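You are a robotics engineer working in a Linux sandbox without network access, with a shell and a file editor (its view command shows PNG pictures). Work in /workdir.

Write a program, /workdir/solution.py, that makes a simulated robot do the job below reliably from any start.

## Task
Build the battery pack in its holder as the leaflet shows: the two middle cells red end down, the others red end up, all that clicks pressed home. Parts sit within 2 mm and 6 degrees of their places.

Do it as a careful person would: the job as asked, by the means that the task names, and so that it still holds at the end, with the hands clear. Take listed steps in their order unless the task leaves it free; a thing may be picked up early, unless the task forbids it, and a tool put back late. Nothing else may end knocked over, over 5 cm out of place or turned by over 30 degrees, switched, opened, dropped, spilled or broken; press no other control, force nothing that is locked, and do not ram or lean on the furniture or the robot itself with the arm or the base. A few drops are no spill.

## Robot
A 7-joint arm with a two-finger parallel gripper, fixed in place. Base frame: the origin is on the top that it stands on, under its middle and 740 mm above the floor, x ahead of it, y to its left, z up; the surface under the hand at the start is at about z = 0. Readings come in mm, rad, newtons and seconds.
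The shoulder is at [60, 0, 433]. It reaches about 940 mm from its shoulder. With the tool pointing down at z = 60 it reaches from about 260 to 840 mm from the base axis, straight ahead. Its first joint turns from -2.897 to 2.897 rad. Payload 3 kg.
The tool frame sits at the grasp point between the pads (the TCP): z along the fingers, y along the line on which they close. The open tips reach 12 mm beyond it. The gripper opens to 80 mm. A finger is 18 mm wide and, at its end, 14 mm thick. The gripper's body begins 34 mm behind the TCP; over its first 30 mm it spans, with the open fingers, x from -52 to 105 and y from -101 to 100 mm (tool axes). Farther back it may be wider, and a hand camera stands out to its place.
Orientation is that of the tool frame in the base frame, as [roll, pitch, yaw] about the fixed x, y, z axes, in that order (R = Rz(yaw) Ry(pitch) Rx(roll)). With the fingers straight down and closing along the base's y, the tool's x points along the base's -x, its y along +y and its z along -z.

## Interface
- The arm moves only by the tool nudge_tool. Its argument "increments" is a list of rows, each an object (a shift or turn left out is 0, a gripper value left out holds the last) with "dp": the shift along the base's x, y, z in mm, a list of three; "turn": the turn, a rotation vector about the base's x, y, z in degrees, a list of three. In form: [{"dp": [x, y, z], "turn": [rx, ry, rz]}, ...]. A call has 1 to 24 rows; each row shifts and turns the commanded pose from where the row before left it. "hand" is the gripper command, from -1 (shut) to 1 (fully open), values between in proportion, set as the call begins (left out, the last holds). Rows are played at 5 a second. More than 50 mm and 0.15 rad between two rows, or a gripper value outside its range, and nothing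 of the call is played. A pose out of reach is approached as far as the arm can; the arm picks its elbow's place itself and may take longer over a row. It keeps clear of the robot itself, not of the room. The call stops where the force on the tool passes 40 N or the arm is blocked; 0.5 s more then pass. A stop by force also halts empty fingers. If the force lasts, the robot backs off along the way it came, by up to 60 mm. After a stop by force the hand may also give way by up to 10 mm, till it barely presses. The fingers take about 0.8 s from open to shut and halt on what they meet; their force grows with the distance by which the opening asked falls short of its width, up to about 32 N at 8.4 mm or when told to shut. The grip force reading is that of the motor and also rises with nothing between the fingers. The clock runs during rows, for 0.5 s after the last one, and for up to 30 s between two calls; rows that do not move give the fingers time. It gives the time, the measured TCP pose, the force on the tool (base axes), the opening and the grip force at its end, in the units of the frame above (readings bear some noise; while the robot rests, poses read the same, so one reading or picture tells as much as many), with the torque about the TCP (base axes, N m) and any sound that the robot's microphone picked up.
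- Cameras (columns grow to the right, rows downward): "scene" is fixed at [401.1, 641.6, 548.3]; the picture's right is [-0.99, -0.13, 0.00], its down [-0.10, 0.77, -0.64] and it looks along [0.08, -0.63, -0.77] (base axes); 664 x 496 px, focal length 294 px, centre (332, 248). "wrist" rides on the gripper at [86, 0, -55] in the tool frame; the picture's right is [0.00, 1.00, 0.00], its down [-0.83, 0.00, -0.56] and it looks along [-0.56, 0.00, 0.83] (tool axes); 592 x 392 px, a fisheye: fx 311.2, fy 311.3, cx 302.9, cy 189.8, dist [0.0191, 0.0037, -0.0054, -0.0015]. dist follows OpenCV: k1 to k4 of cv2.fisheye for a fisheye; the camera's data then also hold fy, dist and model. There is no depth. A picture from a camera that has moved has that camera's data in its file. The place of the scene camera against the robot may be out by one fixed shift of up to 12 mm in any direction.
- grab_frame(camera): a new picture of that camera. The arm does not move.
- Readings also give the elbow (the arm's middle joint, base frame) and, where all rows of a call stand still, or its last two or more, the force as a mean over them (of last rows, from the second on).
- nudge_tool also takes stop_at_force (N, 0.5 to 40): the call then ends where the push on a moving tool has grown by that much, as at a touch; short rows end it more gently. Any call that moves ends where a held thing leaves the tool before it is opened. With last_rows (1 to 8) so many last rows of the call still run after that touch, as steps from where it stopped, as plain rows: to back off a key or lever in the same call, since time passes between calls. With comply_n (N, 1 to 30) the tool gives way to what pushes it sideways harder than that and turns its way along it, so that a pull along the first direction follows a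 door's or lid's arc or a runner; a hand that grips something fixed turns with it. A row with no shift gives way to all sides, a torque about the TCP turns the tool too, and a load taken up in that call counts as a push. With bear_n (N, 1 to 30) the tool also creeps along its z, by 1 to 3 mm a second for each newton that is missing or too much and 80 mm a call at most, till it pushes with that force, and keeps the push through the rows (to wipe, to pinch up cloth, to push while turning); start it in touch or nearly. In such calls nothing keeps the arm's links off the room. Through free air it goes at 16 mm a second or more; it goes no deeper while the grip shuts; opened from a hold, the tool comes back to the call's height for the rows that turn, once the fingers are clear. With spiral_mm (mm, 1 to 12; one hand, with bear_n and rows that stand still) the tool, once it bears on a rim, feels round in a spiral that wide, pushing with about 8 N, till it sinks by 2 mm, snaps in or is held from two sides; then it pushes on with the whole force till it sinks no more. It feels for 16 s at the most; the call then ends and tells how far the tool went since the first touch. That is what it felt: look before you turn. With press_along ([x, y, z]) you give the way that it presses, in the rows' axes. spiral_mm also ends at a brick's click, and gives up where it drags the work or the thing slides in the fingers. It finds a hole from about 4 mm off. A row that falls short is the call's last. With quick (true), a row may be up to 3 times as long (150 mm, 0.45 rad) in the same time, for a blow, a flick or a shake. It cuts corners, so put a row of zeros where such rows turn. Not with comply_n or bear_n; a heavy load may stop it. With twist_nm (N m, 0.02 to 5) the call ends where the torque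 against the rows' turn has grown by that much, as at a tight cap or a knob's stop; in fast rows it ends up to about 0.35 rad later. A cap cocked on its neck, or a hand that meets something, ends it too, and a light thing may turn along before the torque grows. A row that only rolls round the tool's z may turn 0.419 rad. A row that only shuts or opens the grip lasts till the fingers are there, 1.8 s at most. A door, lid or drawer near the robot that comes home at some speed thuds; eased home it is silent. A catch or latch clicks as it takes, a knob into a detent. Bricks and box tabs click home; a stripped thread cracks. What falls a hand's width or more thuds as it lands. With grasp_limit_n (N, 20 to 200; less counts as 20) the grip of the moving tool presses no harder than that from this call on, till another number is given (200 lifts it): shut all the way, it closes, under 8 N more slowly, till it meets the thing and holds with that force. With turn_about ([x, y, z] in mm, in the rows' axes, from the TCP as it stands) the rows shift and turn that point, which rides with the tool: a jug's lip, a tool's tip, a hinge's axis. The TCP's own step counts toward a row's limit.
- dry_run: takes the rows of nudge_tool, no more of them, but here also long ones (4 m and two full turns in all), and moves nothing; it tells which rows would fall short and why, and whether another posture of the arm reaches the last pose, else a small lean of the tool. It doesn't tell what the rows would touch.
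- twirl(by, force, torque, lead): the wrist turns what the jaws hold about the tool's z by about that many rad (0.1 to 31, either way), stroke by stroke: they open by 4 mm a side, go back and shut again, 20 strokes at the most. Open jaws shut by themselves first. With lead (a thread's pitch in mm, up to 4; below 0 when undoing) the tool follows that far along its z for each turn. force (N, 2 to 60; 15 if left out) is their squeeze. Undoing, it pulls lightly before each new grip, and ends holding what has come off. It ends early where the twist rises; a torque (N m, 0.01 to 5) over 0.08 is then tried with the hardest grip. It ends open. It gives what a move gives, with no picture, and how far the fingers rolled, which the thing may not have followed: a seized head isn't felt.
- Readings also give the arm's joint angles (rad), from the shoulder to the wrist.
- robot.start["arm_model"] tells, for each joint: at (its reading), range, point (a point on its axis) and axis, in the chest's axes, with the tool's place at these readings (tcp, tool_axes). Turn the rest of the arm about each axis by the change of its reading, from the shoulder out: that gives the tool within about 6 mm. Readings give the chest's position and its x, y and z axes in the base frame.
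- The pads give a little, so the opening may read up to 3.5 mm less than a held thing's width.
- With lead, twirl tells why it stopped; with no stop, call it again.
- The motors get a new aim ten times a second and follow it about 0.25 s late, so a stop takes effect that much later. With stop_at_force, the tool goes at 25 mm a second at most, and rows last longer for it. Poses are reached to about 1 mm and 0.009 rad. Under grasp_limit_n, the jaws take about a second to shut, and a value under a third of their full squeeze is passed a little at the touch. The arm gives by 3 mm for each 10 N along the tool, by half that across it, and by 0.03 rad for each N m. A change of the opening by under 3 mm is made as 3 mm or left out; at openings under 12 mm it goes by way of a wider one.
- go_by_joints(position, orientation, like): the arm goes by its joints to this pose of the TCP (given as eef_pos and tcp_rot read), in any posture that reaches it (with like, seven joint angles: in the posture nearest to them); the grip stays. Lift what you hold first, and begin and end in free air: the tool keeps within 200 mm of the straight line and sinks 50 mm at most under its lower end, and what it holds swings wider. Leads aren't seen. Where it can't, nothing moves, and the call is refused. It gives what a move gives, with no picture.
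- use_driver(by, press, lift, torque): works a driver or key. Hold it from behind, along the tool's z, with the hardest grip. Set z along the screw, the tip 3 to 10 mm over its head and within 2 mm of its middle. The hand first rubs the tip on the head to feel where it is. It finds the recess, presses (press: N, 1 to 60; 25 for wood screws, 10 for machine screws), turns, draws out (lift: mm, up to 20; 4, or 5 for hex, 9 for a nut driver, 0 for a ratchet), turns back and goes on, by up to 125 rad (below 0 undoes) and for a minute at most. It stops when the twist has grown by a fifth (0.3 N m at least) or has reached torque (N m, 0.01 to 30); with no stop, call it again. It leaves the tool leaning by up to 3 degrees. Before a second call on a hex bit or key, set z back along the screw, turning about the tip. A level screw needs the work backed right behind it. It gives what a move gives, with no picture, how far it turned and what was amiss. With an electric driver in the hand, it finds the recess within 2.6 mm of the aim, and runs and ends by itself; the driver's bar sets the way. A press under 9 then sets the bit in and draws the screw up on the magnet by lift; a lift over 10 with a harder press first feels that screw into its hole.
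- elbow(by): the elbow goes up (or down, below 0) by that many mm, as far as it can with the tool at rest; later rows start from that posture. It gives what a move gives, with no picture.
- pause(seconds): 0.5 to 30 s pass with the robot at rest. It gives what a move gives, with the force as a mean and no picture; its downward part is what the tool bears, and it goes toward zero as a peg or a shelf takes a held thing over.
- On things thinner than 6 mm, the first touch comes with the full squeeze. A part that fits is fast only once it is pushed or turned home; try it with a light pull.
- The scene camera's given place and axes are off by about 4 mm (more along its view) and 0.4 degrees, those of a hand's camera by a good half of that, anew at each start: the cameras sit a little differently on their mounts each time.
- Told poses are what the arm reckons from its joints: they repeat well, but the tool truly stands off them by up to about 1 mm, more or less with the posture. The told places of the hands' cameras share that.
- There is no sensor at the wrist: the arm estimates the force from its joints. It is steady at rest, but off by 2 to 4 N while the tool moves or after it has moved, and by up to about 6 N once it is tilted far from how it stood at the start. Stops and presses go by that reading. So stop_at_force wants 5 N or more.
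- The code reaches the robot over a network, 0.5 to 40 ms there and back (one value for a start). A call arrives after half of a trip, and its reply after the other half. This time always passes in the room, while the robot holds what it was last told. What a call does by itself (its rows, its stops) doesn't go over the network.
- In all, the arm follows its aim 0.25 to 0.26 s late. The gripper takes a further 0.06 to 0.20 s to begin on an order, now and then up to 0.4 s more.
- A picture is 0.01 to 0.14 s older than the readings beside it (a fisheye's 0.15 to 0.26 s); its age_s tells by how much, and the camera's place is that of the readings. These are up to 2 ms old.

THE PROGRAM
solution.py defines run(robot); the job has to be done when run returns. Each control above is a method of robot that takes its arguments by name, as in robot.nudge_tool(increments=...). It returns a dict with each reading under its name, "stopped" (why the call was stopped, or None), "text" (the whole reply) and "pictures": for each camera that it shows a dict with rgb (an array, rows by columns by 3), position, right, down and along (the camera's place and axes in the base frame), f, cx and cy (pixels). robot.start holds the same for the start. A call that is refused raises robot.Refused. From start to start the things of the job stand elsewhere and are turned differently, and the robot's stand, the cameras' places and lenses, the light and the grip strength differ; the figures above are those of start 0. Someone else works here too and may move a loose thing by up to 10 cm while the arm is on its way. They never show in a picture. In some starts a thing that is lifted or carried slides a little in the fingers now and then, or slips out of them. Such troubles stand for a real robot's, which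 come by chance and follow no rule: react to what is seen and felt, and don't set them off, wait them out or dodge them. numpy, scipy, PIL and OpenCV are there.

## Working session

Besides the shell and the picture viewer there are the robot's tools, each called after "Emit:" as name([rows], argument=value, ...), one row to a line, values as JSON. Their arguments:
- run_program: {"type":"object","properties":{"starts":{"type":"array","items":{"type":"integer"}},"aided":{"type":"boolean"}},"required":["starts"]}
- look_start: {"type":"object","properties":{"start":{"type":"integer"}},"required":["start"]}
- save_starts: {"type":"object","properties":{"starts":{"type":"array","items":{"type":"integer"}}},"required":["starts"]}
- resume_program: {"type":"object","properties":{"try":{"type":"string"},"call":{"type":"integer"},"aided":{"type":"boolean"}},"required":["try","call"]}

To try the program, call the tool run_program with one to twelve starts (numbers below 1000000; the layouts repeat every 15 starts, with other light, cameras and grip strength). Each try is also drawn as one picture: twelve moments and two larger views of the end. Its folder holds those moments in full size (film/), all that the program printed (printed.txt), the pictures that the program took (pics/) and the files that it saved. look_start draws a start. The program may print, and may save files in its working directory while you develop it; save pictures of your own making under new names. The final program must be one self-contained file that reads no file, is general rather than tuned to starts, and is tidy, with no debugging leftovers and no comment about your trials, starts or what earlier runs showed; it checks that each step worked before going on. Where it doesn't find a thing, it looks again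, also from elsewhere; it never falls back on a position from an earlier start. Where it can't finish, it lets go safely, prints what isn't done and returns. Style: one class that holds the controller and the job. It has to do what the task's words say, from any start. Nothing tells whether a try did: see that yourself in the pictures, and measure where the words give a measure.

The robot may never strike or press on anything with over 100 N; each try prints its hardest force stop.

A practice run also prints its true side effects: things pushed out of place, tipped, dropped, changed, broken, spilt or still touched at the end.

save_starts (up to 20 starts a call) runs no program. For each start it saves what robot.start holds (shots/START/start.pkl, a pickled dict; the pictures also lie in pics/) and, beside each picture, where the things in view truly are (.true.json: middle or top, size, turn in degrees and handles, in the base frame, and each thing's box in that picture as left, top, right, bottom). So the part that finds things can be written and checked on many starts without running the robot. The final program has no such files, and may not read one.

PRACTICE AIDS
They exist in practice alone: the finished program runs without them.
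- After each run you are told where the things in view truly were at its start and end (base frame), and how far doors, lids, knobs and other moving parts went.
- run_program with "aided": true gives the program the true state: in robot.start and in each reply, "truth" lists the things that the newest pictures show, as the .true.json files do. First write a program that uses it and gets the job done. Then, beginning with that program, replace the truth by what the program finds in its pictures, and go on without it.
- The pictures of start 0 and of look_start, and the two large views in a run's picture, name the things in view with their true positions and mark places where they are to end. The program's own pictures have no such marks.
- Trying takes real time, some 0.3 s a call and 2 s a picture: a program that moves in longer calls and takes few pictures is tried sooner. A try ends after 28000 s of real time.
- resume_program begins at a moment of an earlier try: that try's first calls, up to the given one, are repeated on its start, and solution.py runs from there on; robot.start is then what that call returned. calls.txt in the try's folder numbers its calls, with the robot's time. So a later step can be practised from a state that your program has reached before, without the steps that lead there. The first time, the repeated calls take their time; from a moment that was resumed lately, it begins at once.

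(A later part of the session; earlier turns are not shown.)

```bash
cd /workdir; cat src/30_vision.py
```

```text
# ---------------------------------------------------------------- vision

def hue_table():
    """For every tint, how well it passes for each colour; the last column is for 'unknown'."""
    tints = (grid(range(80), range(64), range(16)) + .5) * [.04, .04, .2] + [-1.7, -1.6, 2.4]
    table = np.zeros((len(tints), len(HUES) + 1), "f")
    for k, strokes in enumerate(HUES.values()):
        for a, b, c, d, width, dark, bright in strokes:
            offset, line = tints[:, :2] - [a, b], np.array([c - a, d - b])
            off = norm(offset - np.clip(offset @ line / (line @ line), 0, 1)[:, None] * line, axis=1) / width
            beyond = np.maximum(np.maximum(dark - tints[:, 2], tints[:, 2] - bright) + .1, 0) / .2
            table[:, k] = np.maximum(table[:, k], 1 / (1 + off ** 4 + beyond ** 4))
    return table


LIKENESS = hue_table()


def make_view(picture, mount, hand):
    """A wrist picture, with the correction of the camera's mount and the hand as it stood."""
    told = hand[1] @ pose(np.c_[Y, np.cross(SIGHT, Y), SIGHT], CAMERA)
    rgb = picture["rgb"].astype("f")
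    red, green, blue = cv2.split(np.log(cv2.GaussianBlur(rgb, (0, 0), .7) + 12))
    a, b, v = (np.clip(x, 0, n - 1).astype(np.int32) for x, n in (
        ((red - green + 1.7) / .04, 80), ((blue - green + 1.6) / .04, 64), (((red + green + blue) / 3 - 2.4) / .2, 16)))
    clear = np.pad(np.ones(np.subtract(green.shape, 6), bool), 3)
    return SimpleNamespace(told=told, T=told @ mount, rgb=rgb, tint=(a * 64 + b) * 16 + v, clear=clear, hand=hand,
                           f=np.array([picture["f"], picture["fy"]], "f"), dist=[float(k) for k in picture["dist"]],
                           c=np.array([picture["cx"], picture["cy"]], "f"), layers={})


def project(view, points):
    """Pixels of points in the fisheye picture."""
    d = (points - view.T[:3, 3].astype(points.dtype)) @ view.T[:3, :3].astype(points.dtype)
    r = np.hypot(d[..., 0], d[..., 1]) + 1e-6
    t = np.minimum(np.arctan2(r, d[..., 2]), 1.3)
    s, (a, b, c, e) = t * t, view.dist
    return d[..., :2] * (t * (1 + s * (a + s * (b + s * (c + s * e)))) / r)[..., None] * view.f + view.c


def rays_of(view, pixels):
    """Unit rays, in the base frame, through pixels."""
    m = (pixels - view.c) / view.f
    r, (a, b, c, e) = norm(m, axis=-1, keepdims=True) + 1e-9, view.dist
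    t = r
    for _ in range(3):
        t = r / (1 + t ** 2 * (a + t ** 2 * (b + t ** 2 * (c + t ** 2 * e))))
    return np.concatenate([m / r * np.sin(t), np.cos(t)], -1) @ view.T[:3, :3].T


def lookup(image, pixels):
    """The image's values at the nearest pixels; its border stands for all outside."""
    return image[np.clip(pixels[..., 1] + .5, 0, image.shape[0] - 1).astype(np.int32),
                 np.clip(pixels[..., 0] + .5, 0, image.shape[1] - 1).astype(np.int32)]


def model_edges(shape, T, view, others):
    """The edges of a shape that show in a view, with the colours expected on their two sides."""
    eye = apply(inv(T), view.T[:3, 3])
    points = [shape.rims]
    for i, (x, y, w, h, r, z0, z1) in enumerate(shape.size):
        heights = np.arange(z0 + shape.step / 2, z1, shape.step)
        if z1 - z0 > 2:
            corners = np.array([x, y]) + grid([-1, 1], [-1, 1]) * [w / 2 - r, h / 2 - r]
            back = eye[:2] - corners
            towards, spread = np.arctan2(back[:, 1], back[:, 0]), np.arccos(np.minimum(r / norm(back, axis=1), 1))
            for sign in (-1, 1):
                n = np.c_[np.cos(towards + sign * spread), np.sin(towards + sign * spread)]
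                k = (n * (corners - [x, y])).sum(1).argmax()
                points.append([[*(corners[k] + r * n[k]), z, 0, 0, 1, i] for z in heights])
    local = np.vstack([p for p in points if len(p)])
    where, along = apply(T, local[:, :3]), local[:, 3:6] @ T[:3, :3].T
    pixel = project(view, where)
    tangent = project(view, where + .5 * along) - pixel
    reach = norm(where - view.T[:3, 3], axis=1)
    keep = lookup(view.clear, pixel) & (norm(tangent, axis=1) > 40 / reach)
    local, where, pixel, tangent, reach = (a[keep] for a in (local, where, pixel, unit(tangent), reach))
    normal = tangent[:, ::-1] * [1, -1]
    offset = normal * np.clip(.35 * view.f[0] / reach, .3, 1)[:, None]
    rays = rays_of(view, np.vstack([pixel - offset, pixel + offset]))
    depth, slab, facet = (a.reshape(2, -1) for a in cast(shape, T, view.T[:3, 3], rays))
    colour = np.where(np.isfinite(depth), shape.colour[slab], -1)
    slack = np.where(local[:, 5] > 0, 3 / (norm(np.cross(rays[:len(local)], T[:3, 2]), axis=1) + .05), 2.2)
    keep = (abs(depth - reach).min(0) < slack) & (depth.min(0) > reach - slack)
    for other, at in others + [view.hand]:
        behind, slab, _ = (a.reshape(2, -1) for a in cast(other, at, view.T[:3, 3], rays))
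        keep &= behind.min(0) > reach - 3
        colour = np.where(behind < depth, other.colour[slab], colour)
    far = np.minimum(depth, 1e4)
    crease = (abs(far[0] - far[1]) > 4) | ((FACETS[facet[0]] * FACETS[facet[1]]).sum(1) < .5)
    plain = colour[0] == colour[1]
    keep &= ~plain | crease
    return SimpleNamespace(local=local[keep], where=where[keep], pixel=pixel[keep], normal=normal[keep],
                           colour=colour[:, keep], plain=plain[keep])


def find_edges(shape, T, view, others, span):
    """Model edges with the picture's edge strength up to span pixels to either side of each."""
    e = model_edges(shape, T, view, others)
    if len(e.pixel) < 8:
        return None
    offsets = np.arange(-span - 2, span + 2.1, .5)
    line = e.pixel[:, None] + offsets[:, None] * e.normal[:, None]
    aside = (e.normal[:, ::-1] * [1, -1])[:, None]
    profile = sum(cv2.remap(view.rgb, (line + k * aside).astype("f"), None, cv2.INTER_CUBIC,
                            borderMode=cv2.BORDER_REPLICATE) for k in (-1, 0, 1)) / 3
    slope = profile[:, 5:-3] + profile[:, 6:-2] - profile[:, 3:-5] - profile[:, 2:-6]
    slope /= 2 * np.sqrt(profile[:, 4:-4].max(2, keepdims=True).clip(0) / 128 + .1)
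    e.offsets, e.slope = offsets[4:-4], norm(slope - .4 * slope.mean(2, keepdims=True), axis=2)
    e.strength = e.slope / (e.slope + 14)
    tint = lookup(view.tint, line)
    first, second = (LIKENESS[tint, c[:, None]] for c in e.colour)
    change = (first[:, :-8] - first[:, 8:] + second[:, 8:] - second[:, :-8]) / (e.colour >= 0).sum(0)[:, None]
    e.strength *= np.where(e.plain[:, None], 1, np.clip(.55 + change, .15, 1))
    peak = np.zeros(e.slope.shape, bool)
    peak[:, 1:-1] = (e.slope[:, 1:-1] >= e.slope[:, :-2]) & (e.slope[:, 1:-1] > e.slope[:, 2:])
    e.strength *= peak & lookup(view.clear, line[:, 4:-4])
    before, after = np.roll(e.slope, 1, 1), np.roll(e.slope, -1, 1)
    e.place = e.offsets + .25 * np.clip((after - before) / (2 * e.slope - before - after + 1e-6), -1, 1)
    e.gain = np.stack([((project(view, e.where + .1 * a) - e.pixel) * e.normal).sum(1) * 10 for a in (X, Y, Z)], 1)
    return e


def match_edges(e, expected, spread):
    """For each model edge, the offset of the likeliest picture edge and the weight to give it."""
    liking = e.strength * np.exp(-.5 * ((e.place - expected[:, None]) / spread) ** 2)
    rows, best = np.arange(len(liking)), liking.argmax(1)
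    return e.place[rows, best], liking[rows, best] * e.strength[rows, best] * np.where(e.plain, .2, 1)


def search_edges(terms, weight, wanted, span):
    """The step that lays most model edges on picture edges, by a shrinking random search within the prior."""
    rng, spread, best = np.random.default_rng(0), np.linalg.cholesky(inv(weight)), np.array([wanted, 0 * wanted])
    for shrink in np.geomspace(1.3, .1, 6):
        steps = np.vstack([best, best[np.arange(600) % len(best)] + rng.normal(size=(600, len(wanted))) @ spread.T * shrink])
        score = -.5 * ((steps - wanted) @ weight * (steps - wanted)).sum(1)
        for e, J in terms:
            soft = grey_dilation(e.strength, structure=-np.linspace(-.8, .8, 2 * int(2 + span * shrink / 3) + 1)[None] ** 2)
            columns = np.clip((steps @ J.T + span) * 2 + .5, 0, 4 * span).astype(int)
            score += soft[np.arange(len(J)), columns] @ np.where(e.plain, .4, 1) * min(1, 200 / len(J))
        best = steps[np.argsort(-score)[:int(4 + 20 * shrink)]]
    return best[0]


def solve_edges(terms, weight, wanted, span):
    """Least squares over (edges, Jacobian) terms and a prior, while the matches are narrowed down."""
    x = search_edges(terms, weight, wanted, span) if span > 6 else np.zeros(len(weight))
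    for spread in np.geomspace(np.clip(span / 2, 1, 3), np.clip(span / 6, .7, 1.5), 5):
        H, b = weight, weight @ wanted
        for e, J in terms:
            offset, w = match_edges(e, J @ x, spread)
            w = w * 2 / spread ** 2 * min(1, 150 / len(w))
            H, b = H + J.T @ (J * w[:, None]), b + J.T @ (w * offset)
        x = np.linalg.solve(H, b)
    return x


def fit(shape, T, views, others, prior, sigma, spans=(6, 4, 3), axes=np.eye(3), pivot=None):
    """The pose near T whose edges best match the views, given a prior pose and its spreads along and about axes."""
    scaled = np.kron(np.eye(2), axes) / np.r_[sigma[:3], np.radians(sigma[3:])]
    pivot = shape.middle if pivot is None else pivot
    for span in spans:
        about = apply(T, pivot)
        edges = [find_edges(shape, T, view, others, span) for view in views]
        terms = [(e, np.hstack([e.gain, np.cross(e.where - about, e.gain)])) for e in edges if e]
        wanted = np.r_[apply(prior, pivot) - about, rotvec(prior[:3, :3] @ T[:3, :3].T)]
        T = nudged(T, solve_edges(terms, scaled @ scaled.T, wanted, span), about)
    return T


def edge_support(shape, T, views, others):
    """The share of a shape's expected edges that the views show."""
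    found, expected = 0, 3
    for e in filter(None, (find_edges(shape, T, view, others, 2) for view in views)):
        weight = np.where(e.plain, .2, 1)
        found += weight @ np.minimum(e.strength * np.exp(-.5 * e.place ** 2) / .5, 1).max(1)
        expected += weight.sum()
    return found / expected


def backdrop(view, others):
    """The depth and colour that the known things give each block of 3 x 3 pixels."""
    pixels = grid(np.arange(1, view.rgb.shape[0] + 1, 3), np.arange(1, view.rgb.shape[1] + 1, 3))[:, ::-1]
    depth, colour = np.full(len(pixels), 1e4), np.full(len(pixels), -1)
    for shape, T in others + [view.hand]:
        key = id(shape), T.tobytes(), view.T.tobytes()
        if key not in view.layers:
            if view.layers.get("for") is not view.T:
                view.layers = {"for": view.T, "rays": rays_of(view, pixels)}
            reach, slab, _ = cast(shape, T, view.T[:3, 3], view.layers["rays"])
            hit = np.flatnonzero(np.isfinite(reach))
            view.layers[key] = hit, reach[hit], shape.colour[slab[hit]]
        hit, reach, paint = view.layers[key]
        nearer = reach < depth[hit]
        depth[hit[nearer]], colour[hit[nearer]] = reach[nearer], paint[nearer]
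    rows = len(range(1, view.rgb.shape[0] + 1, 3))
    depth, colour = (a.reshape(rows, -1).repeat(3, 0).repeat(3, 1)[:view.rgb.shape[0], :view.rgb.shape[1]]
                     for a in (depth.astype("f"), colour))
    return SimpleNamespace(view=view, depth=np.where(view.clear, cv2.erode(depth, np.ones((3, 3))), 0), colour=colour,
                           explained=cv2.dilate(LIKENESS[view.tint, colour], np.ones((3, 3))))


def template(shape, direction):
    """Sample points of a shape seen from a direction: a group for each colour and one just outside it."""
    if direction not in shape.templates:
        way, halo, n = unit(np.array(direction, float)), 3 + .08 * shape.radius, 64
        across = unit(np.cross(way, [.6, .8, .01]))
        eye, ticks = shape.middle + 400 * way, np.linspace(-1, 1, n) * (shape.radius + halo)
        rays = unit(shape.middle + grid(ticks, ticks) @ [across, np.cross(way, across)] - eye)
        depth, slab, _ = cast(shape, np.eye(4), eye, rays)
        gap, nearest = distance_transform_edt(np.isinf(depth).reshape(n, n), ticks[1] - ticks[0], return_indices=True)
        gap, nearest = gap.ravel(), (nearest[0] * n + nearest[1]).ravel()
        points, colour = eye + rays * depth[nearest, None], shape.colour[slab[nearest]]
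        groups = [np.flatnonzero((gap == 0) & (colour == c)) for c in np.unique(shape.colour)]
        weight = np.sqrt([len(g) * (len(g) > 3) for g in groups]) + 1e-6
        groups.append(np.flatnonzero((gap > .3 * halo) & (gap < halo)))
        picks = np.array([g[(np.arange(40) * .618 % 1 * len(g)).astype(int)] if len(g) else np.zeros(40, int)
                          for g in groups])
        shape.templates[direction] = (np.nan_to_num(points[picks]).astype("f"), colour[picks],
                                      np.r_[.6 * weight / weight.sum(), .4])
    return shape.templates[direction]


def agreement(shape, R, middles, backdrops):
    """For many poses of a shape (turns R, middles), how well its colours match the views, from 0 to 1."""
    total, count = np.zeros(len(R)), np.full(len(R), 1e-3)
    for back in backdrops:
        view = back.view
        to_eye = view.T[:3, 3] - middles
        rows = np.flatnonzero((abs(project(view, middles) - view.c) < view.c + 15).all(1))
        if not len(rows):
            continue
        directions, which = np.unique(np.rint(3 * unit(np.einsum("hij,hi->hj", R[rows], to_eye[rows]))).astype(int),
                                      axis=0, return_inverse=True)
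        points, colour, weight = (np.array(a)[which] for a in zip(*(template(shape, tuple(d)) for d in directions)))
        points = ((points - shape.middle.astype("f")) @ R[rows, None].transpose(0, 1, 3, 2).astype("f")
                  + middles[rows, None, None].astype("f"))
        pixel = project(view, points)
        at = lookup(np.arange(view.tint.size, dtype=np.int32).reshape(view.tint.shape), pixel)
        seen = (back.depth.take(at) > norm(points - view.T[:3, 3].astype("f"), axis=-1) - 8).astype("f")
        like = LIKENESS[view.tint.take(at), colour]
        taken = back.colour.take(at) == colour
        like[:, -1] = 1 - like[:, -1]
        seen[:, -1] *= ~taken[:, -1]
        like[:, :-1] *= 1 - .4 * taken[:, :-1]
        share = ((like * seen).sum(2) + .5) / (seen.sum(2) + 1)
        shown = (np.average(seen.mean(2)[:, :-1], 1, weight[:, :-1])) ** 2
        closeness, weight = (300 / norm(to_eye[rows], axis=1)) ** 2, weight * (seen.mean(2) + .1) ** .5
        total[rows] += closeness * shown * np.exp((weight * np.log(share)).sum(1) / weight.sum(1))
        count[rows] += closeness * (shown + .03)
    return total / count


def anneal(shape, T, backdrops, spread, rng):
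    """The best colour match that a shrinking random search finds around T, and its score."""
    R, middles = T[None, :3, :3], apply(T, shape.middle)[None]
    for shrink in np.geomspace(1, .15, 7):
        parent = np.arange(160) % len(R)
        step = rng.normal(size=(160, 6)) * spread * shrink * (np.arange(160) >= len(R))[:, None]
        R, middles = Rotation.from_rotvec(np.radians(step[:, 3:])).as_matrix() @ R[parent], middles[parent] + step[:, :3]
        score = agreement(shape, R, middles, backdrops)
        best = np.argsort(-score)[:10]
        R, middles = R[best], middles[best]
    return pose(R[0], middles[0] - R[0] @ shape.middle), score.max()


def candidates(shape, rests, places, backdrops, count):
    """The likeliest distinct poses of a shape that lies, in one of its rests, at or just over one of the places."""
    marked = np.zeros(len(places))
    middles = places + Z * (4 - bottom(shape, pose(rests[0], -rests[0] @ shape.middle)))
    for back in backdrops:
        own = LIKENESS[:, np.unique(shape.colour)].max(1) * (1 - LIKENESS[:, 0])
        size = int(shape.radius * .5) + 3
        density = cv2.blur(own[back.view.tint] * (1 - back.explained) * back.view.clear, (size, size))
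        marked += lookup(density * back.view.clear, project(back.view, middles)) > .17
    yaws = np.arange(0, 360, 24)
    turns = np.array([turn(Z, yaw) @ R for R in rests for yaw in (yaws[:1] if is_round(shape, R) else yaws)])
    heights = -(np.einsum("hj,pj->hp", turns[:, 2], shape.skin - shape.middle)).min(1)
    place, which, lift = grid(np.flatnonzero(marked >= min(2, len(backdrops))), range(len(turns)), (0, 12)).astype(int).T
    R, middles = turns[which], places[place] + np.outer(heights[which] + lift, Z)
    score = np.concatenate([agreement(shape, R[i:i + 3000], middles[i:i + 3000], backdrops)
                            for i in range(0, len(R), 3000)] + [[]])
    found = []
    while len(found) < count and score.max(initial=0) > .3:
        k = score.argmax()
        found.append(pose(R[k], middles[k] - R[k] @ shape.middle))
        score[norm(middles - middles[k], axis=1) < max(.9 * np.sort(shape.high - shape.low)[1], 14)] = 0
    return found


def find_leaflet(holder, views):
    """The pose behind the holder in which the leaflet's lower edges best part it from the green of the bench."""
    poses = np.array([holder @ pose(turn(Z, yaw) @ turn(X, -29), (x, y, 2))
                      for x, y, yaw in grid(range(-200, 201, 8), range(170, 321, 6), range(-14, 15, 2))])
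    score = 0
    for side in SIDES:
        points = np.vstack([grid([-210 - 8 * side, 210 + 8 * side], [0], range(10, 130, 12)),
                            grid(range(-190, 191, 20), [0], [-8 * side])])
        points = (points @ poses[:, :3, :3].transpose(0, 2, 1) + poses[:, None, :3, 3]).astype("f")
        score += side * sum(lookup(LIKENESS[view.tint, 0] * view.clear, project(view, points)).mean(1) for view in views)
    return poses[score.argmax()]


def calibrate(shape, T, views):
    """The camera's true place on the hand, and the pose of a thing that stands on the bench, from many views of it."""
    T, mount = shifted(level(shape, T), -Z * T[2, 3]), np.eye(4)
    alone = [fit(shape, T, [view], [], T, [6, 6, 2, .2, .2, 1.5], (20, 8, 3)) for view in views]
    slack = np.array([(T - P)[:3, 3] for P in alone])
    for span in (4, 4, 3, 3):
        terms = []
        for j, view in enumerate(views):
            view.T = shifted(view.told @ mount, slack[j])
            e = find_edges(shape, T, view, [], span)
            if e:
                J = np.zeros((len(e.gain), 12 + slack.size))
                J[:, :6] = -np.hstack([e.gain @ view.T[:3, :3], np.cross(e.where - view.T[:3, 3], e.gain) @ view.T[:3, :3]])
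                J[:, 6:12] = np.hstack([e.gain, np.cross(e.where - T[:3, 3], e.gain)])
                J[:, 12 + 3 * j:15 + 3 * j] = -e.gain
                terms.append((e, J))
        sigma = np.r_[[2.5] * 3, [.004] * 3, 10, 10, 1, .002, .002, 1, [.5] * slack.size]
        wanted = np.r_[-mount[:3, 3], -rotvec(mount[:3, :3]), 0, 0, -T[2, 3], np.cross(T[:3, 2], Z), -slack.ravel()]
        x = solve_edges(terms, np.diag(sigma ** -2), wanted, span)
        mount = mount @ pose(Rotation.from_rotvec(x[3:6]).as_matrix(), x[:3])
        T, slack = nudged(T, x[6:12], T[:3, 3]), slack + x[12:].reshape(-1, 3)
    for view in views:
        view.T = view.told @ mount
    return mount, T


def quality(shape, T, backdrops, others):
    """How well both the colours and the edges bear a pose out, from 0 to 1."""
    colours = agreement(shape, T[None, :3, :3], apply(T, shape.middle)[None], backdrops)[0]
    return colours * edge_support(shape, T, [back.view for back in backdrops], others)


def facing(mark, T, view):
    """How squarely a view faces a mark."""
    return unit(apply(inv(T), view.T[:3, 3]) - mark.rows.mean((0, 1))) @ mark.axis


def contrast(mark, T, views):
    """How strongly the views show a pattern at the place of a mark."""
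    total = 0
    for view in views:
        profile = np.log(lookup(view.rgb, project(view, apply(T, mark.rows))).mean((1, 2)) + 10)
        total += (profile[2:] - profile[:-2]).std() * (facing(mark, T, view) > .3)
    return total


def nearest_views(backdrops, point, count):
    """Those that show a point best."""
    def cost(back):
        reach = norm(point - back.view.T[:3, 3])
        pixel = project(back.view, point)
        return reach + .3 * norm(pixel - back.view.c) + 1e4 * (lookup(back.depth, pixel) < reach - 40)
    return [back for back in sorted(backdrops, key=cost)[:count] if cost(back) < 1e4]


def refine(shape, guesses, backdrops, others, rng, rests=None, leaning=False):
    """Fits a shape around rough poses, each also turned by quarters: (quality, pose), the best first."""
    rough, results, reach = [], [], 2 + shape.radius / 10
    for T in guesses:
        near, flat = nearest_views(backdrops, apply(T, shape.middle), 3), level(shape, T)
        for start, tilt in [(flat, 0), (T, 12)][:1 + leaning]:
            for P in variants(shape, start, [flat] + (rests or [])):
                spread = [reach, reach, 4, tilt, tilt, 0 if is_round(shape, P) else 12]
                rough.append((*anneal(shape, P, near, spread, rng), near, tilt))
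    rough.sort(key=lambda r: -r[1])
    for T, score, near, tilt in rough[:20 if rests else 12]:
        if score > .75 * rough[0][1]:
            T = fit(shape, T, [back.view for back in near], others, T, [5, 5, 5, tilt + .1, tilt + .1, 10], (5, 3))
            doubt = .003 * tilt + .06 * max(overlap(shape, T, others) - 4, 0)
            results.append((quality(shape, T, near, others) - doubt, T))
    return sorted(results, key=lambda result: -result[0])
```

```bash
cd /workdir; cat src/40_arm.py src/50_grasps.py; sed -n 1,300p src/60_builder.py
```

```text
# ---------------------------------------------------------------- kinematics

def make_arm(start):
    model, chest = start["arm_model"], pose(np.transpose(start["chest axes"]), start["chest position"])
    axes = unit(np.array(model["axis"]) @ chest[:3, :3].T)
    home = chest @ pose(Rotation.from_matrix(np.transpose(model["tool_axes"])).as_matrix(), model["tcp"])
    low, high = np.transpose(model["range"]) + [[.06], [-.05]]
    low[3] = .52
    return SimpleNamespace(at=np.array(model["at"]), low=low, high=high, points=apply(chest, model["point"]),
                           axes=axes, cross=np.cross(np.eye(3), axes[:, None]), home=home)


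def forward(arm, q):
    """For rows of joint angles: the tool's poses, and a point on each joint's axis and its direction."""
    T, points, axes = np.tile(np.eye(4), (len(q), 1, 1)), [], []
    for point, axis, K, a in zip(arm.points, arm.axes, arm.cross, (q - arm.at).T[:, :, None, None]):
        points.append(T[:, :3, :3] @ point + T[:, :3, 3])
        axes.append(T[:, :3, :3] @ axis)
        T[:, :3, :3] = T[:, :3, :3] @ (np.eye(3) + np.sin(a) * K + (1 - np.cos(a)) * (K @ K))
        T[:, :3, 3] = points[-1] - T[:, :3, :3] @ point
    return T @ arm.home, np.stack(points, 1), np.stack(axes, 1)


def inverse(arm, poses, seed=None):
    """Joint angles for poses of the tool, with the elbow up, and whether they reach them."""
    middle = (arm.low[6] + arm.high[6]) / 2
    if seed is None:
        q = np.tile([0, .5, 0, 2, 0, .7, 0], (len(poses), 1))
        q[:, 0] = np.arctan2(poses[:, 1, 3], poses[:, 0, 3] - arm.points[0, 0])
        q[:, 6] = q[:, 0] - np.arctan2(-poses[:, 0, 1], poses[:, 1, 1])
    else:
        q = np.broadcast_to(seed, (len(poses), 7))
    ease, endless, rounds = np.array([1, 1, .35, 1, 1, 1, 1]), np.array([0] * 6 + [99]), 40 if seed is None else 14
    for k in range(rounds):
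        T, points, axes = forward(arm, q)
        error = np.hstack([(poses - T)[:, :3, 3] / 300, np.cross(T[:, :3, :3], poses[:, :3, :3], axis=1).sum(2) / 2])
        J = np.concatenate([np.cross(axes, T[:, None, :3, 3] - points) / 300, axes], 2).transpose(0, 2, 1) * ease
        wish = -q * [0, 0, .5, 0, .05, 0, 0] * (k < rounds - 14)
        rest = np.linalg.solve(J @ J.transpose(0, 2, 1) + 1e-3 * np.eye(6), error[..., None] - J @ wish[..., None])
        step = ((J.transpose(0, 2, 1) @ rest)[..., 0] + wish) * ease
        q = np.clip(q + step / np.maximum(1, abs(step).max(1, keepdims=True) / .3), arm.low - endless, arm.high + endless)
    if seed is None:
        q[:, 6] = (q[:, 6] - middle + np.pi) % (2 * np.pi) - np.pi + middle
    reached = (norm(error, axis=1) < .003) & ((T * poses)[:, :3, :3].sum((1, 2)) > 2)
    spare = np.minimum(q - arm.low, arm.high - q).min(1)
    return np.clip(q, arm.low, arm.high), reached & (spare > (.04 if seed is None else -1e-6))


def tool_turn(heading, tilt=0):
    """The fingers down and the camera looking along a heading; a tilt swings the fingers that way."""
    return turn(Z, heading) @ turn(Y, -tilt) @ np.diag([-1., 1, -1])


def pinches(name, T, floor):
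    """The ways to pinch a part from above: tool poses in the part's frame, with their width and merit."""
    shape, found = SHAPES[name], []
    for x, y, w, h, r, z0, z1 in [s[1:] for s in HANDLES.get(name, [])] or shape.size[:1]:
        centre, half, curved = np.array([x, y, (z0 + z1) / 2]), np.array([w, h, z1 - z0]) / 2, h == 2 * r
        for axis in FACETS[:24] if curved else FACETS[[0, 6, 12, 18, 24, 25]]:
            width = w if curved else 2 * half @ abs(axis)
            if width > 76 or abs(T[2, :3] @ axis) > .47:
                continue
            first = X if axis[2] else Z
            second = np.cross(axis, first)
            extent = half @ abs(first), 1.5 if curved else half @ abs(second) - .5 * r
            face = grid(*[(np.arange(n) + .5) / n * 2 - 1 for n in np.clip(np.int32(extent) * 4, 4, 40)]) * extent
            patch = 4 * np.prod(extent) / len(face) * (3 if curved else 1)
            for swing in np.arange(0, 360, 7.5):
                c, s = np.cos(np.radians(swing)), np.sin(np.radians(swing))
                along, across = c * first + s * second, c * second - s * first
                if T[2, :3] @ along > -.48:
                    continue
                u, v = face @ [-s, c], face @ [c, s]
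                offsets = np.unique(np.round(np.linspace(-1, 1, 9) * u.max() / 3)) * 3
                under, up = abs(u - offsets[:, None]) < 8.7, T[2, :3]
                depth = np.where(under, v, 99).min(1)[:, None] + [3, 4, 5.5, 7, 9, 11, 13, 16, 20, 25] - 12.6
                tips = (apply(T, centre)[2] + offsets * (up @ across) + 12.3 * (up @ along) - 9 * abs(up @ across)
                        - (width / 2 + 20) * abs(up @ axis))
                depth = np.c_[depth, (tips - floor - 1.2) / -(up @ along)]
                firm = under * np.clip((10 - abs(u - offsets[:, None])) / 4, .5, 1)
                area = patch * (firm[:, None] * (abs(v - depth[..., None] - 2) < 10.2)).sum(2)
                i, j = np.nonzero((area > 3) & (depth <= depth[:, -1:]))
                G = np.tile(pose(np.c_[across, axis, along]), (len(i), 1, 1))
                G[:, :3, 3] = centre + np.outer(offsets[i], across) + np.outer(depth[i, j], along)
                lever = abs((G[:, :3, 3] - shape.middle) @ across)
                merit = .6 * np.log(np.minimum(area[i, j], 200)) - lever / 50 - abs(offsets[i]) / 60 - .5 * (width > 70)
                found.append((G, np.full(len(i), width), np.full(len(i), swing), merit - T[2, :3] @ along - 3 * abs(T[2, :3] @ axis)))
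    return [np.concatenate(column) for column in zip(*found)]


# ---------------------------------------------------------------- the controller and the job

class PackBuilder:
    """Finds the parts with the wrist camera and builds the pack from them, checking each step."""

    def __init__(self, robot):
        self.robot, self.arm, self.rng = robot, make_arm(robot.start), np.random.default_rng(0)
        self.mount, self.held, self.bench, self.failures = np.eye(4), None, 0., 0
        self.things = [SimpleNamespace(name=name, shape=SHAPES[name], T=None, last=None, sure=True,
                                       loose=name not in FURNITURE) for name in SEARCH_ORDER]
        self.holder, self.leaflet = self.named("holder")[0], self.named("leaflet")[0]
        self.named("plinth")[0].T = np.eye(4)
        self.read(robot.start)
        self.aim = self.tcp

    def named(self, name):
        return [thing for thing in self.things if thing.name == name]

    def known(self, *without):
        return [t for t in self.things if t.T is not None and not any(t is other for other in without)]

    def loose(self, *without):
        return [thing for thing in self.known(*without) if thing.loose]

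    def scenery(self, *without):
        return [(thing.shape, thing.T) for thing in self.known(*without)]

    # ------------------------------------------------------------ moving

    def read(self, reply):
        self.reply, self.q, self.opening = reply, np.array(reply["joint angles"]), reply["gripper_width"]
        self.tcp = pose(Rotation.from_euler("xyz", reply["tcp_rot"]).as_matrix(), reply["eef_pos"])
        if self.held:
            self.held.T = self.tcp @ self.held.in_hand

    def call(self, control, **arguments):
        """Works a control of the robot; tells why it stopped early, if it did."""
        self.read(getattr(self.robot, control)(**arguments))
        thing, stopped = self.held, self.reply["stopped"]
        if thing and (self.opening < thing.width - 2.5 or "left the tool" in (stopped or "")):
            self.held, self.aim = None, self.tcp
            self.forget(thing)
            raise RuntimeError(f"the {thing.name} slipped out of the fingers")
        return stopped

    def slide(self, T, speed=150, **options):
        """Goes to a pose in a straight line; tells whether nothing stopped it."""
        shift, spin = T[:3, 3] - self.aim[:3, 3], np.degrees(rotvec(T[:3, :3] @ self.aim[:3, :3].T))
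        count = int(max(norm(shift) / (speed / 5), norm(spin) / 6)) + 1
        rows = [{"dp": (shift / count).tolist(), "turn": (spin / count).tolist()}] * count
        stopped = any(self.call("nudge_tool", increments=rows[i:i + 24], **options) for i in range(0, count, 24))
        way = unit(shift)
        self.aim = shifted(T, way * (way @ (self.tcp[:3, 3] - T[:3, 3]))) if stopped else T
        return not stopped

    def grip(self, opening, **options):
        self.call("nudge_tool", increments=[{"dp": [0, 0, 0]}] * 3, hand=min(opening, 80) / 40 - 1, **options)

    def hand(self):
        return hand_shape(round(self.opening), round(self.opening))

    def obstacles(self, around, *without, reach=330):
        """Surface points of the known things near a place."""
        points = np.vstack([apply(T, shape.skin) for shape, T in self.scenery(self.held, *without)])
        return points[norm(points[:, :2] - around[:2], axis=1) < reach]

    def reach(self, poses, seed=None):
        """Joint angles for poses, and whether the arm gets there clear of the leaflet and the wall."""
        q, good = inverse(self.arm, poses, seed)
        return q, good & self.arm_clear(q)

    def arm_clear(self, q, margin=10):
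        """Whether the arm keeps off the wall, the leaflet, the plinth and what stands on the bench."""
        if self.holder.T is None:
            return np.ones(len(q), bool)
        tool, joints, _ = forward(self.arm, q)
        elbow, wrist, tip = joints[:, 3], joints[:, 5], tool[:, :3, 3]
        balls = np.stack([elbow, (elbow + wrist) / 2, (elbow + 3 * wrist) / 4, wrist, tip - 200 * tool[:, :3, 2], tip], 1)
        near = apply(inv(self.holder.T), balls)
        good = (near[..., 1] < WALL - 100 - margin).all(1)
        good &= (near[:, :5, 2] > np.where(norm(near[:, :5, :2], axis=2) < 120, 180, 115) + margin).all(1)
        for thing in self.leaflet, self.named("plinth")[0]:
            if thing.T is not None:
                good &= (distance(thing.shape, apply(inv(thing.T), balls[:, 2:5])) > 70 + margin).all(1)
        return good

    def room(self, poses, most, floor=0):
        """How near the hand and what it holds come to the bench or to other things, at each pose."""
        points = self.obstacles(poses[len(poses) // 2, :3, 3], reach=2000)
        bodies = [(self.hand(), poses)] + ([(self.held.shape, poses @ self.held.in_hand)] if self.held else [])
        points = points[points[:, 2] > min(bottom(shape, at).min() for shape, at in bodies) - most]
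        return np.min([np.minimum(clearance(shape, at, points, most), bottom(shape, at) - floor) for shape, at in bodies], 0)

    def travel(self, T):
        """Goes to a pose in free air by the joints, rising and keeping off the plinth as far as is needed."""
        (goal,), _ = inverse(self.arm, T[None])
        least = 18. if self.held or norm((T - self.tcp)[:2, 3]) < 40 else 80.
        tightest = min(self.room(np.array([self.tcp, T]), 6.).min() - 1.5, 3)
        for out, height in grid([0, 60], [0, 60, 90, 120, 150, 190, 230, 280, 340, 420]):
            ends = np.array([shifted(P, Z * max(height - P[2, 3], 0) + X * out * (P[0, 3] < 330)) for P in (self.tcp, T)])
            (up, over), _ = inverse(self.arm, ends, np.array([self.q, goal]))
            path = np.linspace(up, over, int(abs(over - up).max() / .04) + 3)
            lifts = np.vstack([np.linspace(self.q, up, 8), np.linspace(over, goal, 8)])
            if (self.arm_clear(path, 0).all() and self.room(forward(self.arm, path)[0], 18., least - 18).min() >= 18
                    and self.room(forward(self.arm, lifts)[0], 6.).min() >= tightest):
                legs = int((abs(over - up) / ([.8] * 6 + [2.4])).max()) + 1
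                stops = [up, *np.linspace(up, over, legs + 1)[1:], goal]
                if all(self.swing(q) for q, before in zip(stops, [self.q] + stops) if abs(q - before).max() > .004):
                    return
        raise RuntimeError("no free way was found for the arm")

    def swing(self, q):
        """Goes to a posture; tells whether the robot agreed to."""
        T = forward(self.arm, q[None])[0][0]
        try:
            stopped = self.call("go_by_joints", position=T[:3, 3].tolist(), like=q.tolist(),
                                orientation=Rotation.from_matrix(T[:3, :3]).as_euler("xyz").tolist())
        except self.robot.Refused:
            return angle(T, self.aim) < 20 and self.slide(T, 25, stop_at_force=10)
        self.aim = self.tcp if stopped else T
        if stopped:
            raise RuntimeError(f"the arm was stopped on its way: {stopped}")
        return True

    # ------------------------------------------------------------ looking

    def look(self):
        self.call("pause", seconds=.5)
        picture = self.robot.grab_frame(camera="wrist")["pictures"]["wrist"]
        return make_view(picture, self.mount, (self.hand(), self.tcp))

    def look_at(self, point, distance, heading=None, tilt=-10, unlike=None, side=None):
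        """A picture of a point from about this distance, heading and tilt, from unlike another view, or from a side."""
        radial = np.degrees(np.arctan2(point[1], point[0] - 60))
        turns, tilts, ranges = grid(np.arange(-150, 181, 30), np.arange(-58, 39, 12), [1, 1.25, 1.6]).T
        R = np.array([tool_turn(radial + a, b) for a, b in zip(turns, tilts)])
        eyes = point - R @ SIGHT * distance * ranges[:, None]
        poses, ways = np.array([pose(r, eye - r @ CAMERA) for r, eye in zip(R, eyes)]), unit(eyes - point)
        q, good = self.reach(poses)
        good &= self.room(poses, 30.) >= 30
        cost = abs(tilts - tilt) / 20 + 4 * ranges + abs(q - self.q).sum(1) / 3 + 100 * ~good
        for shape, T in self.scenery():
            if shape.radius > 30 and overlap(SHAPES["cap"], pose(p=point), [(shape, T)]) < 1:
                cost += 6 * (cast(shape, T, point, ways)[0] < distance)
        if heading is not None:
            cost += abs(turns - heading) / 10
        if unlike:
            cost += 15 * np.maximum(ways @ unit(unlike.T[:3, 3] - point) - .75, 0)
        if side is not None:
            cost += 20 * np.maximum(.65 - ways @ side, 0)
        if cost.min() < 100:
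            self.travel(poses[cost.argmin()])
        return self.look()

    def look_twice(self, point, distance=185, tilt=-10):
        first = self.look_at(point, distance, tilt=tilt)
        return [first, self.look_at(point, distance, tilt=tilt, unlike=first)]

    def forget(self, thing):
        if thing.T is not None:
            thing.T, thing.last, thing.sure = None, apply(thing.T, thing.shape.middle), False

    def find(self, name, views, around=None):
        """Searches views for the missing things of a name; one that got lost may lie any way up."""
        shape = SHAPES[name]
        for _ in range(3):
            missing, others = [thing for thing in self.named(name) if thing.T is None], self.scenery()
            if not missing:
                return
            before, usual = len(missing), all(thing.sure for thing in missing)
            rests, backdrops = RESTS[name][:1] if usual else RESTS[name], [backdrop(view, others) for view in views]
            groups = 6 if name == "holder" else 1
            guesses = candidates(shape, rests, self.places(shape, around), backdrops, groups * (2 * len(missing) + 1))
            results = [result for k in range(groups) for result in refine(
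                shape, guesses[k::groups], backdrops, others, self.rng, None, name in LEANING or not usual)]
            for score, T in sorted(results, key=lambda result: -result[0]):
                if missing and score > LEAST.get(name, .4) and overlap(shape, T, self.scenery()) < 8:
                    missing.pop().T = T
            if len(missing) == before:
                return

    def places(self, shape, around=None):
        """A grid of the places, on the bench and on the pack, where a shape may lie."""
        gap = np.clip(np.sort(shape.high - shape.low)[1] / 3.5, 5, 18)
        if self.holder.T is None:
            places = grid(np.arange(0, 850, gap), np.arange(-800, 800, gap), [0])
            return places[abs(norm(places, axis=1) - 550) < 270]
        places = apply(self.holder.T, grid(np.arange(-600, 600, gap), np.arange(-240, 330, gap), [0]))
        for thing in self.known():
            if thing.name in ("plinth", "leaflet", "bin"):
                places = places[distance(thing.shape, apply(inv(thing.T), places + 80 * Z)) > 0]
        pack = np.vstack([apply(t.T, t.shape.skin) for t in self.known() if not t.loose and t.shape.radius < 80])
        tops = places[norm(places - self.holder.T[:3, 3], axis=1) < 50]
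        tops[:, 2] = [pack[norm(pack[:, :2] - top[:2], axis=1) < 8, 2].max(initial=0) for top in tops]
        places = np.vstack([places, tops[tops[:, 2] > 18]])
        return places if around is None else places[norm((places - around)[:, :2], axis=1) < 190]

    def find_holder(self):
        """Finds the holder and the leaflet behind it, and calibrates the camera on the holder."""
        self.slide(shifted(self.tcp, Z * max(400 - self.tcp[2, 3], 0)))
        views = []
        for headings, tilt in ((60, 0, -60), -8), ((-90, -30, 30, 90), -20):
            if self.holder.T is None:
                for heading in headings:
                    self.travel(pose(tool_turn(heading, tilt), (430, 0, 430)))
                    views.append(self.look())
                self.find("holder", views)
        if self.holder.T is None:
            raise RuntimeError("the holder was not found")
        middle = self.holder.T[:3, 3]
        views.append(self.look_at(apply(self.holder.T, (0, 120, 0)), 480, tilt=-34))
        self.leaflet.T, self.named("bin")[0].T = find_leaflet(self.holder.T, views), self.holder.T
        for heading, tilt, distance in (90, 2, 230), (90, -34, 240), (0, -34, 240), (0, 2, 230), (-90, -34, 240), (-90, 2, 230):
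            views.append(self.look_at(middle, distance, heading, tilt))
        self.mount, self.holder.T = calibrate(self.holder.shape, self.holder.T, views)
        self.bench = self.holder.T[2, 3]

    def survey(self, distance=400):
        """Searches pictures of the whole bench for all that is missing or no longer where it was."""
        spots = [(x, y * s) for s, x in zip(SIDES * 2, (-375, -125, 125, 375)) for y in (-105, 105)]
        views = [self.look_at(apply(self.holder.T, (x, y + 10, 0)), distance, tilt=-28) for x, y in spots]
        for thing in self.loose():
            others = self.scenery(thing)
            near = nearest_views([backdrop(view, others) for view in views], apply(thing.T, thing.shape.middle), 3)
            if quality(thing.shape, thing.T, near, others) < .6 * LEAST.get(thing.name, .4):
                self.forget(thing)
        for name in dict.fromkeys(SEARCH_ORDER):
            self.find(name, views)

    def search(self, thing):
        """Looks for a thing round where it was last, then all over the bench."""
        self.forget(thing)
        if thing.last is not None:
            self.find(thing.name, self.look_twice(thing.last * [1, 1, 0], 330, -28), thing.last)
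        for distance in 330, 400:
            if thing.T is None:
                self.survey(distance)
                thing.sure = False
        if thing.T is None:
            raise RuntimeError(f"the {thing.name} was not found")

    def identify(self, thing, views):
        """Fits a thing anew to close views, in each way that it may lie; tells whether they bear it out."""
        shape, others, rests = thing.shape, self.scenery(thing), None if thing.sure else RESTS[thing.name]
        results = refine(shape, [thing.T], [backdrop(view, others) for view in views], others, self.rng, rests, True)
        if not results or results[0][0] < LEAST.get(thing.name, .4):
            return False
        T, mark = results[0][1], MARKS.get(thing.name)
        if mark:
            twin = T @ nudged(np.eye(4), np.r_[0, 0, 0, np.pi * mark.axis], shape.middle)
            T = max(T, twin, key=lambda P: contrast(mark, P, views))
        thing.T = self.levelled(thing, T, views)
        return True

    def locate(self, thing):
        """Measures a loose thing's pose from close by, from two sides and from that of its mark."""
        mark = MARKS.get(thing.name)
        for _ in range(3):
            if thing.T is not None:
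                middle = apply(thing.T, thing.shape.middle)
                views = self.look_twice(middle)
                while self.identify(thing, views):
                    side = thing.T[:3, :3] @ mark.axis if mark else -Z
                    if side[2] < -.7 or len(views) > 4 or any(facing(mark, thing.T, view) > .4 for view in views):
                        thing.sure = not mark
                        return
                    views.append(self.look_at(middle, 185, side=side))
            self.search(thing)
        raise RuntimeError(f"the {thing.name} could not be made out")

    def levelled(self, thing, T, views):
        """A pose fitted anew as lying flat, if it nearly does."""
        shape, flat = thing.shape, level(thing.shape, T)
        if angle(flat, T) > 3.5:
            return T
        above = bottom(shape, flat) - self.bench
        prior, spread = (shifted(flat, -Z * above), .3) if above < 2.5 else (flat, 2)
        return fit(shape, flat, views, self.scenery(thing), prior, [3, 3, spread, .1, .1, 5], (3, 2))

    # ------------------------------------------------------------ planning

    def hand_room(self, poses, widths, gaps, points):
        """How near fingers that close on these widths, and the padded hand, come to the bench or the points."""
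        room = np.zeros(len(poses))
        for width, gap in {*zip(widths, gaps)}:
            hand, these = hand_shape(round(width) + 3, min(round(width + 2 * gap), 80), 4), (widths == width) & (gaps == gap)
            room[these] = np.minimum(clearance(hand, poses[these], points, 6.), 2 * (bottom(hand, poses[these]) - self.bench))
        return room

    def usable(self, thing, G, widths, merit, ignore=(), judge=None):
        """Those of the best pinches that the hand can take where the thing lies: (row, gap, worth), best first."""
        points, own = self.obstacles(thing.T[:3, 3], thing, *ignore), apply(thing.T, thing.shape.skin)
        merit = merit + self.failures * .2 * np.sin(G[:, :3, :3].reshape(-1, 9) @ self.rng.normal(0, 2, 9))
        order = np.argsort(-merit)
        order = order[bottom(hand_shape(0, 0, 4), thing.T @ G[order]) > self.bench + 1]
        for chunk in np.array_split(order, len(order) // 400 + 1):
            poses = thing.T @ G[chunk]
            q, good = self.reach(poses)
```

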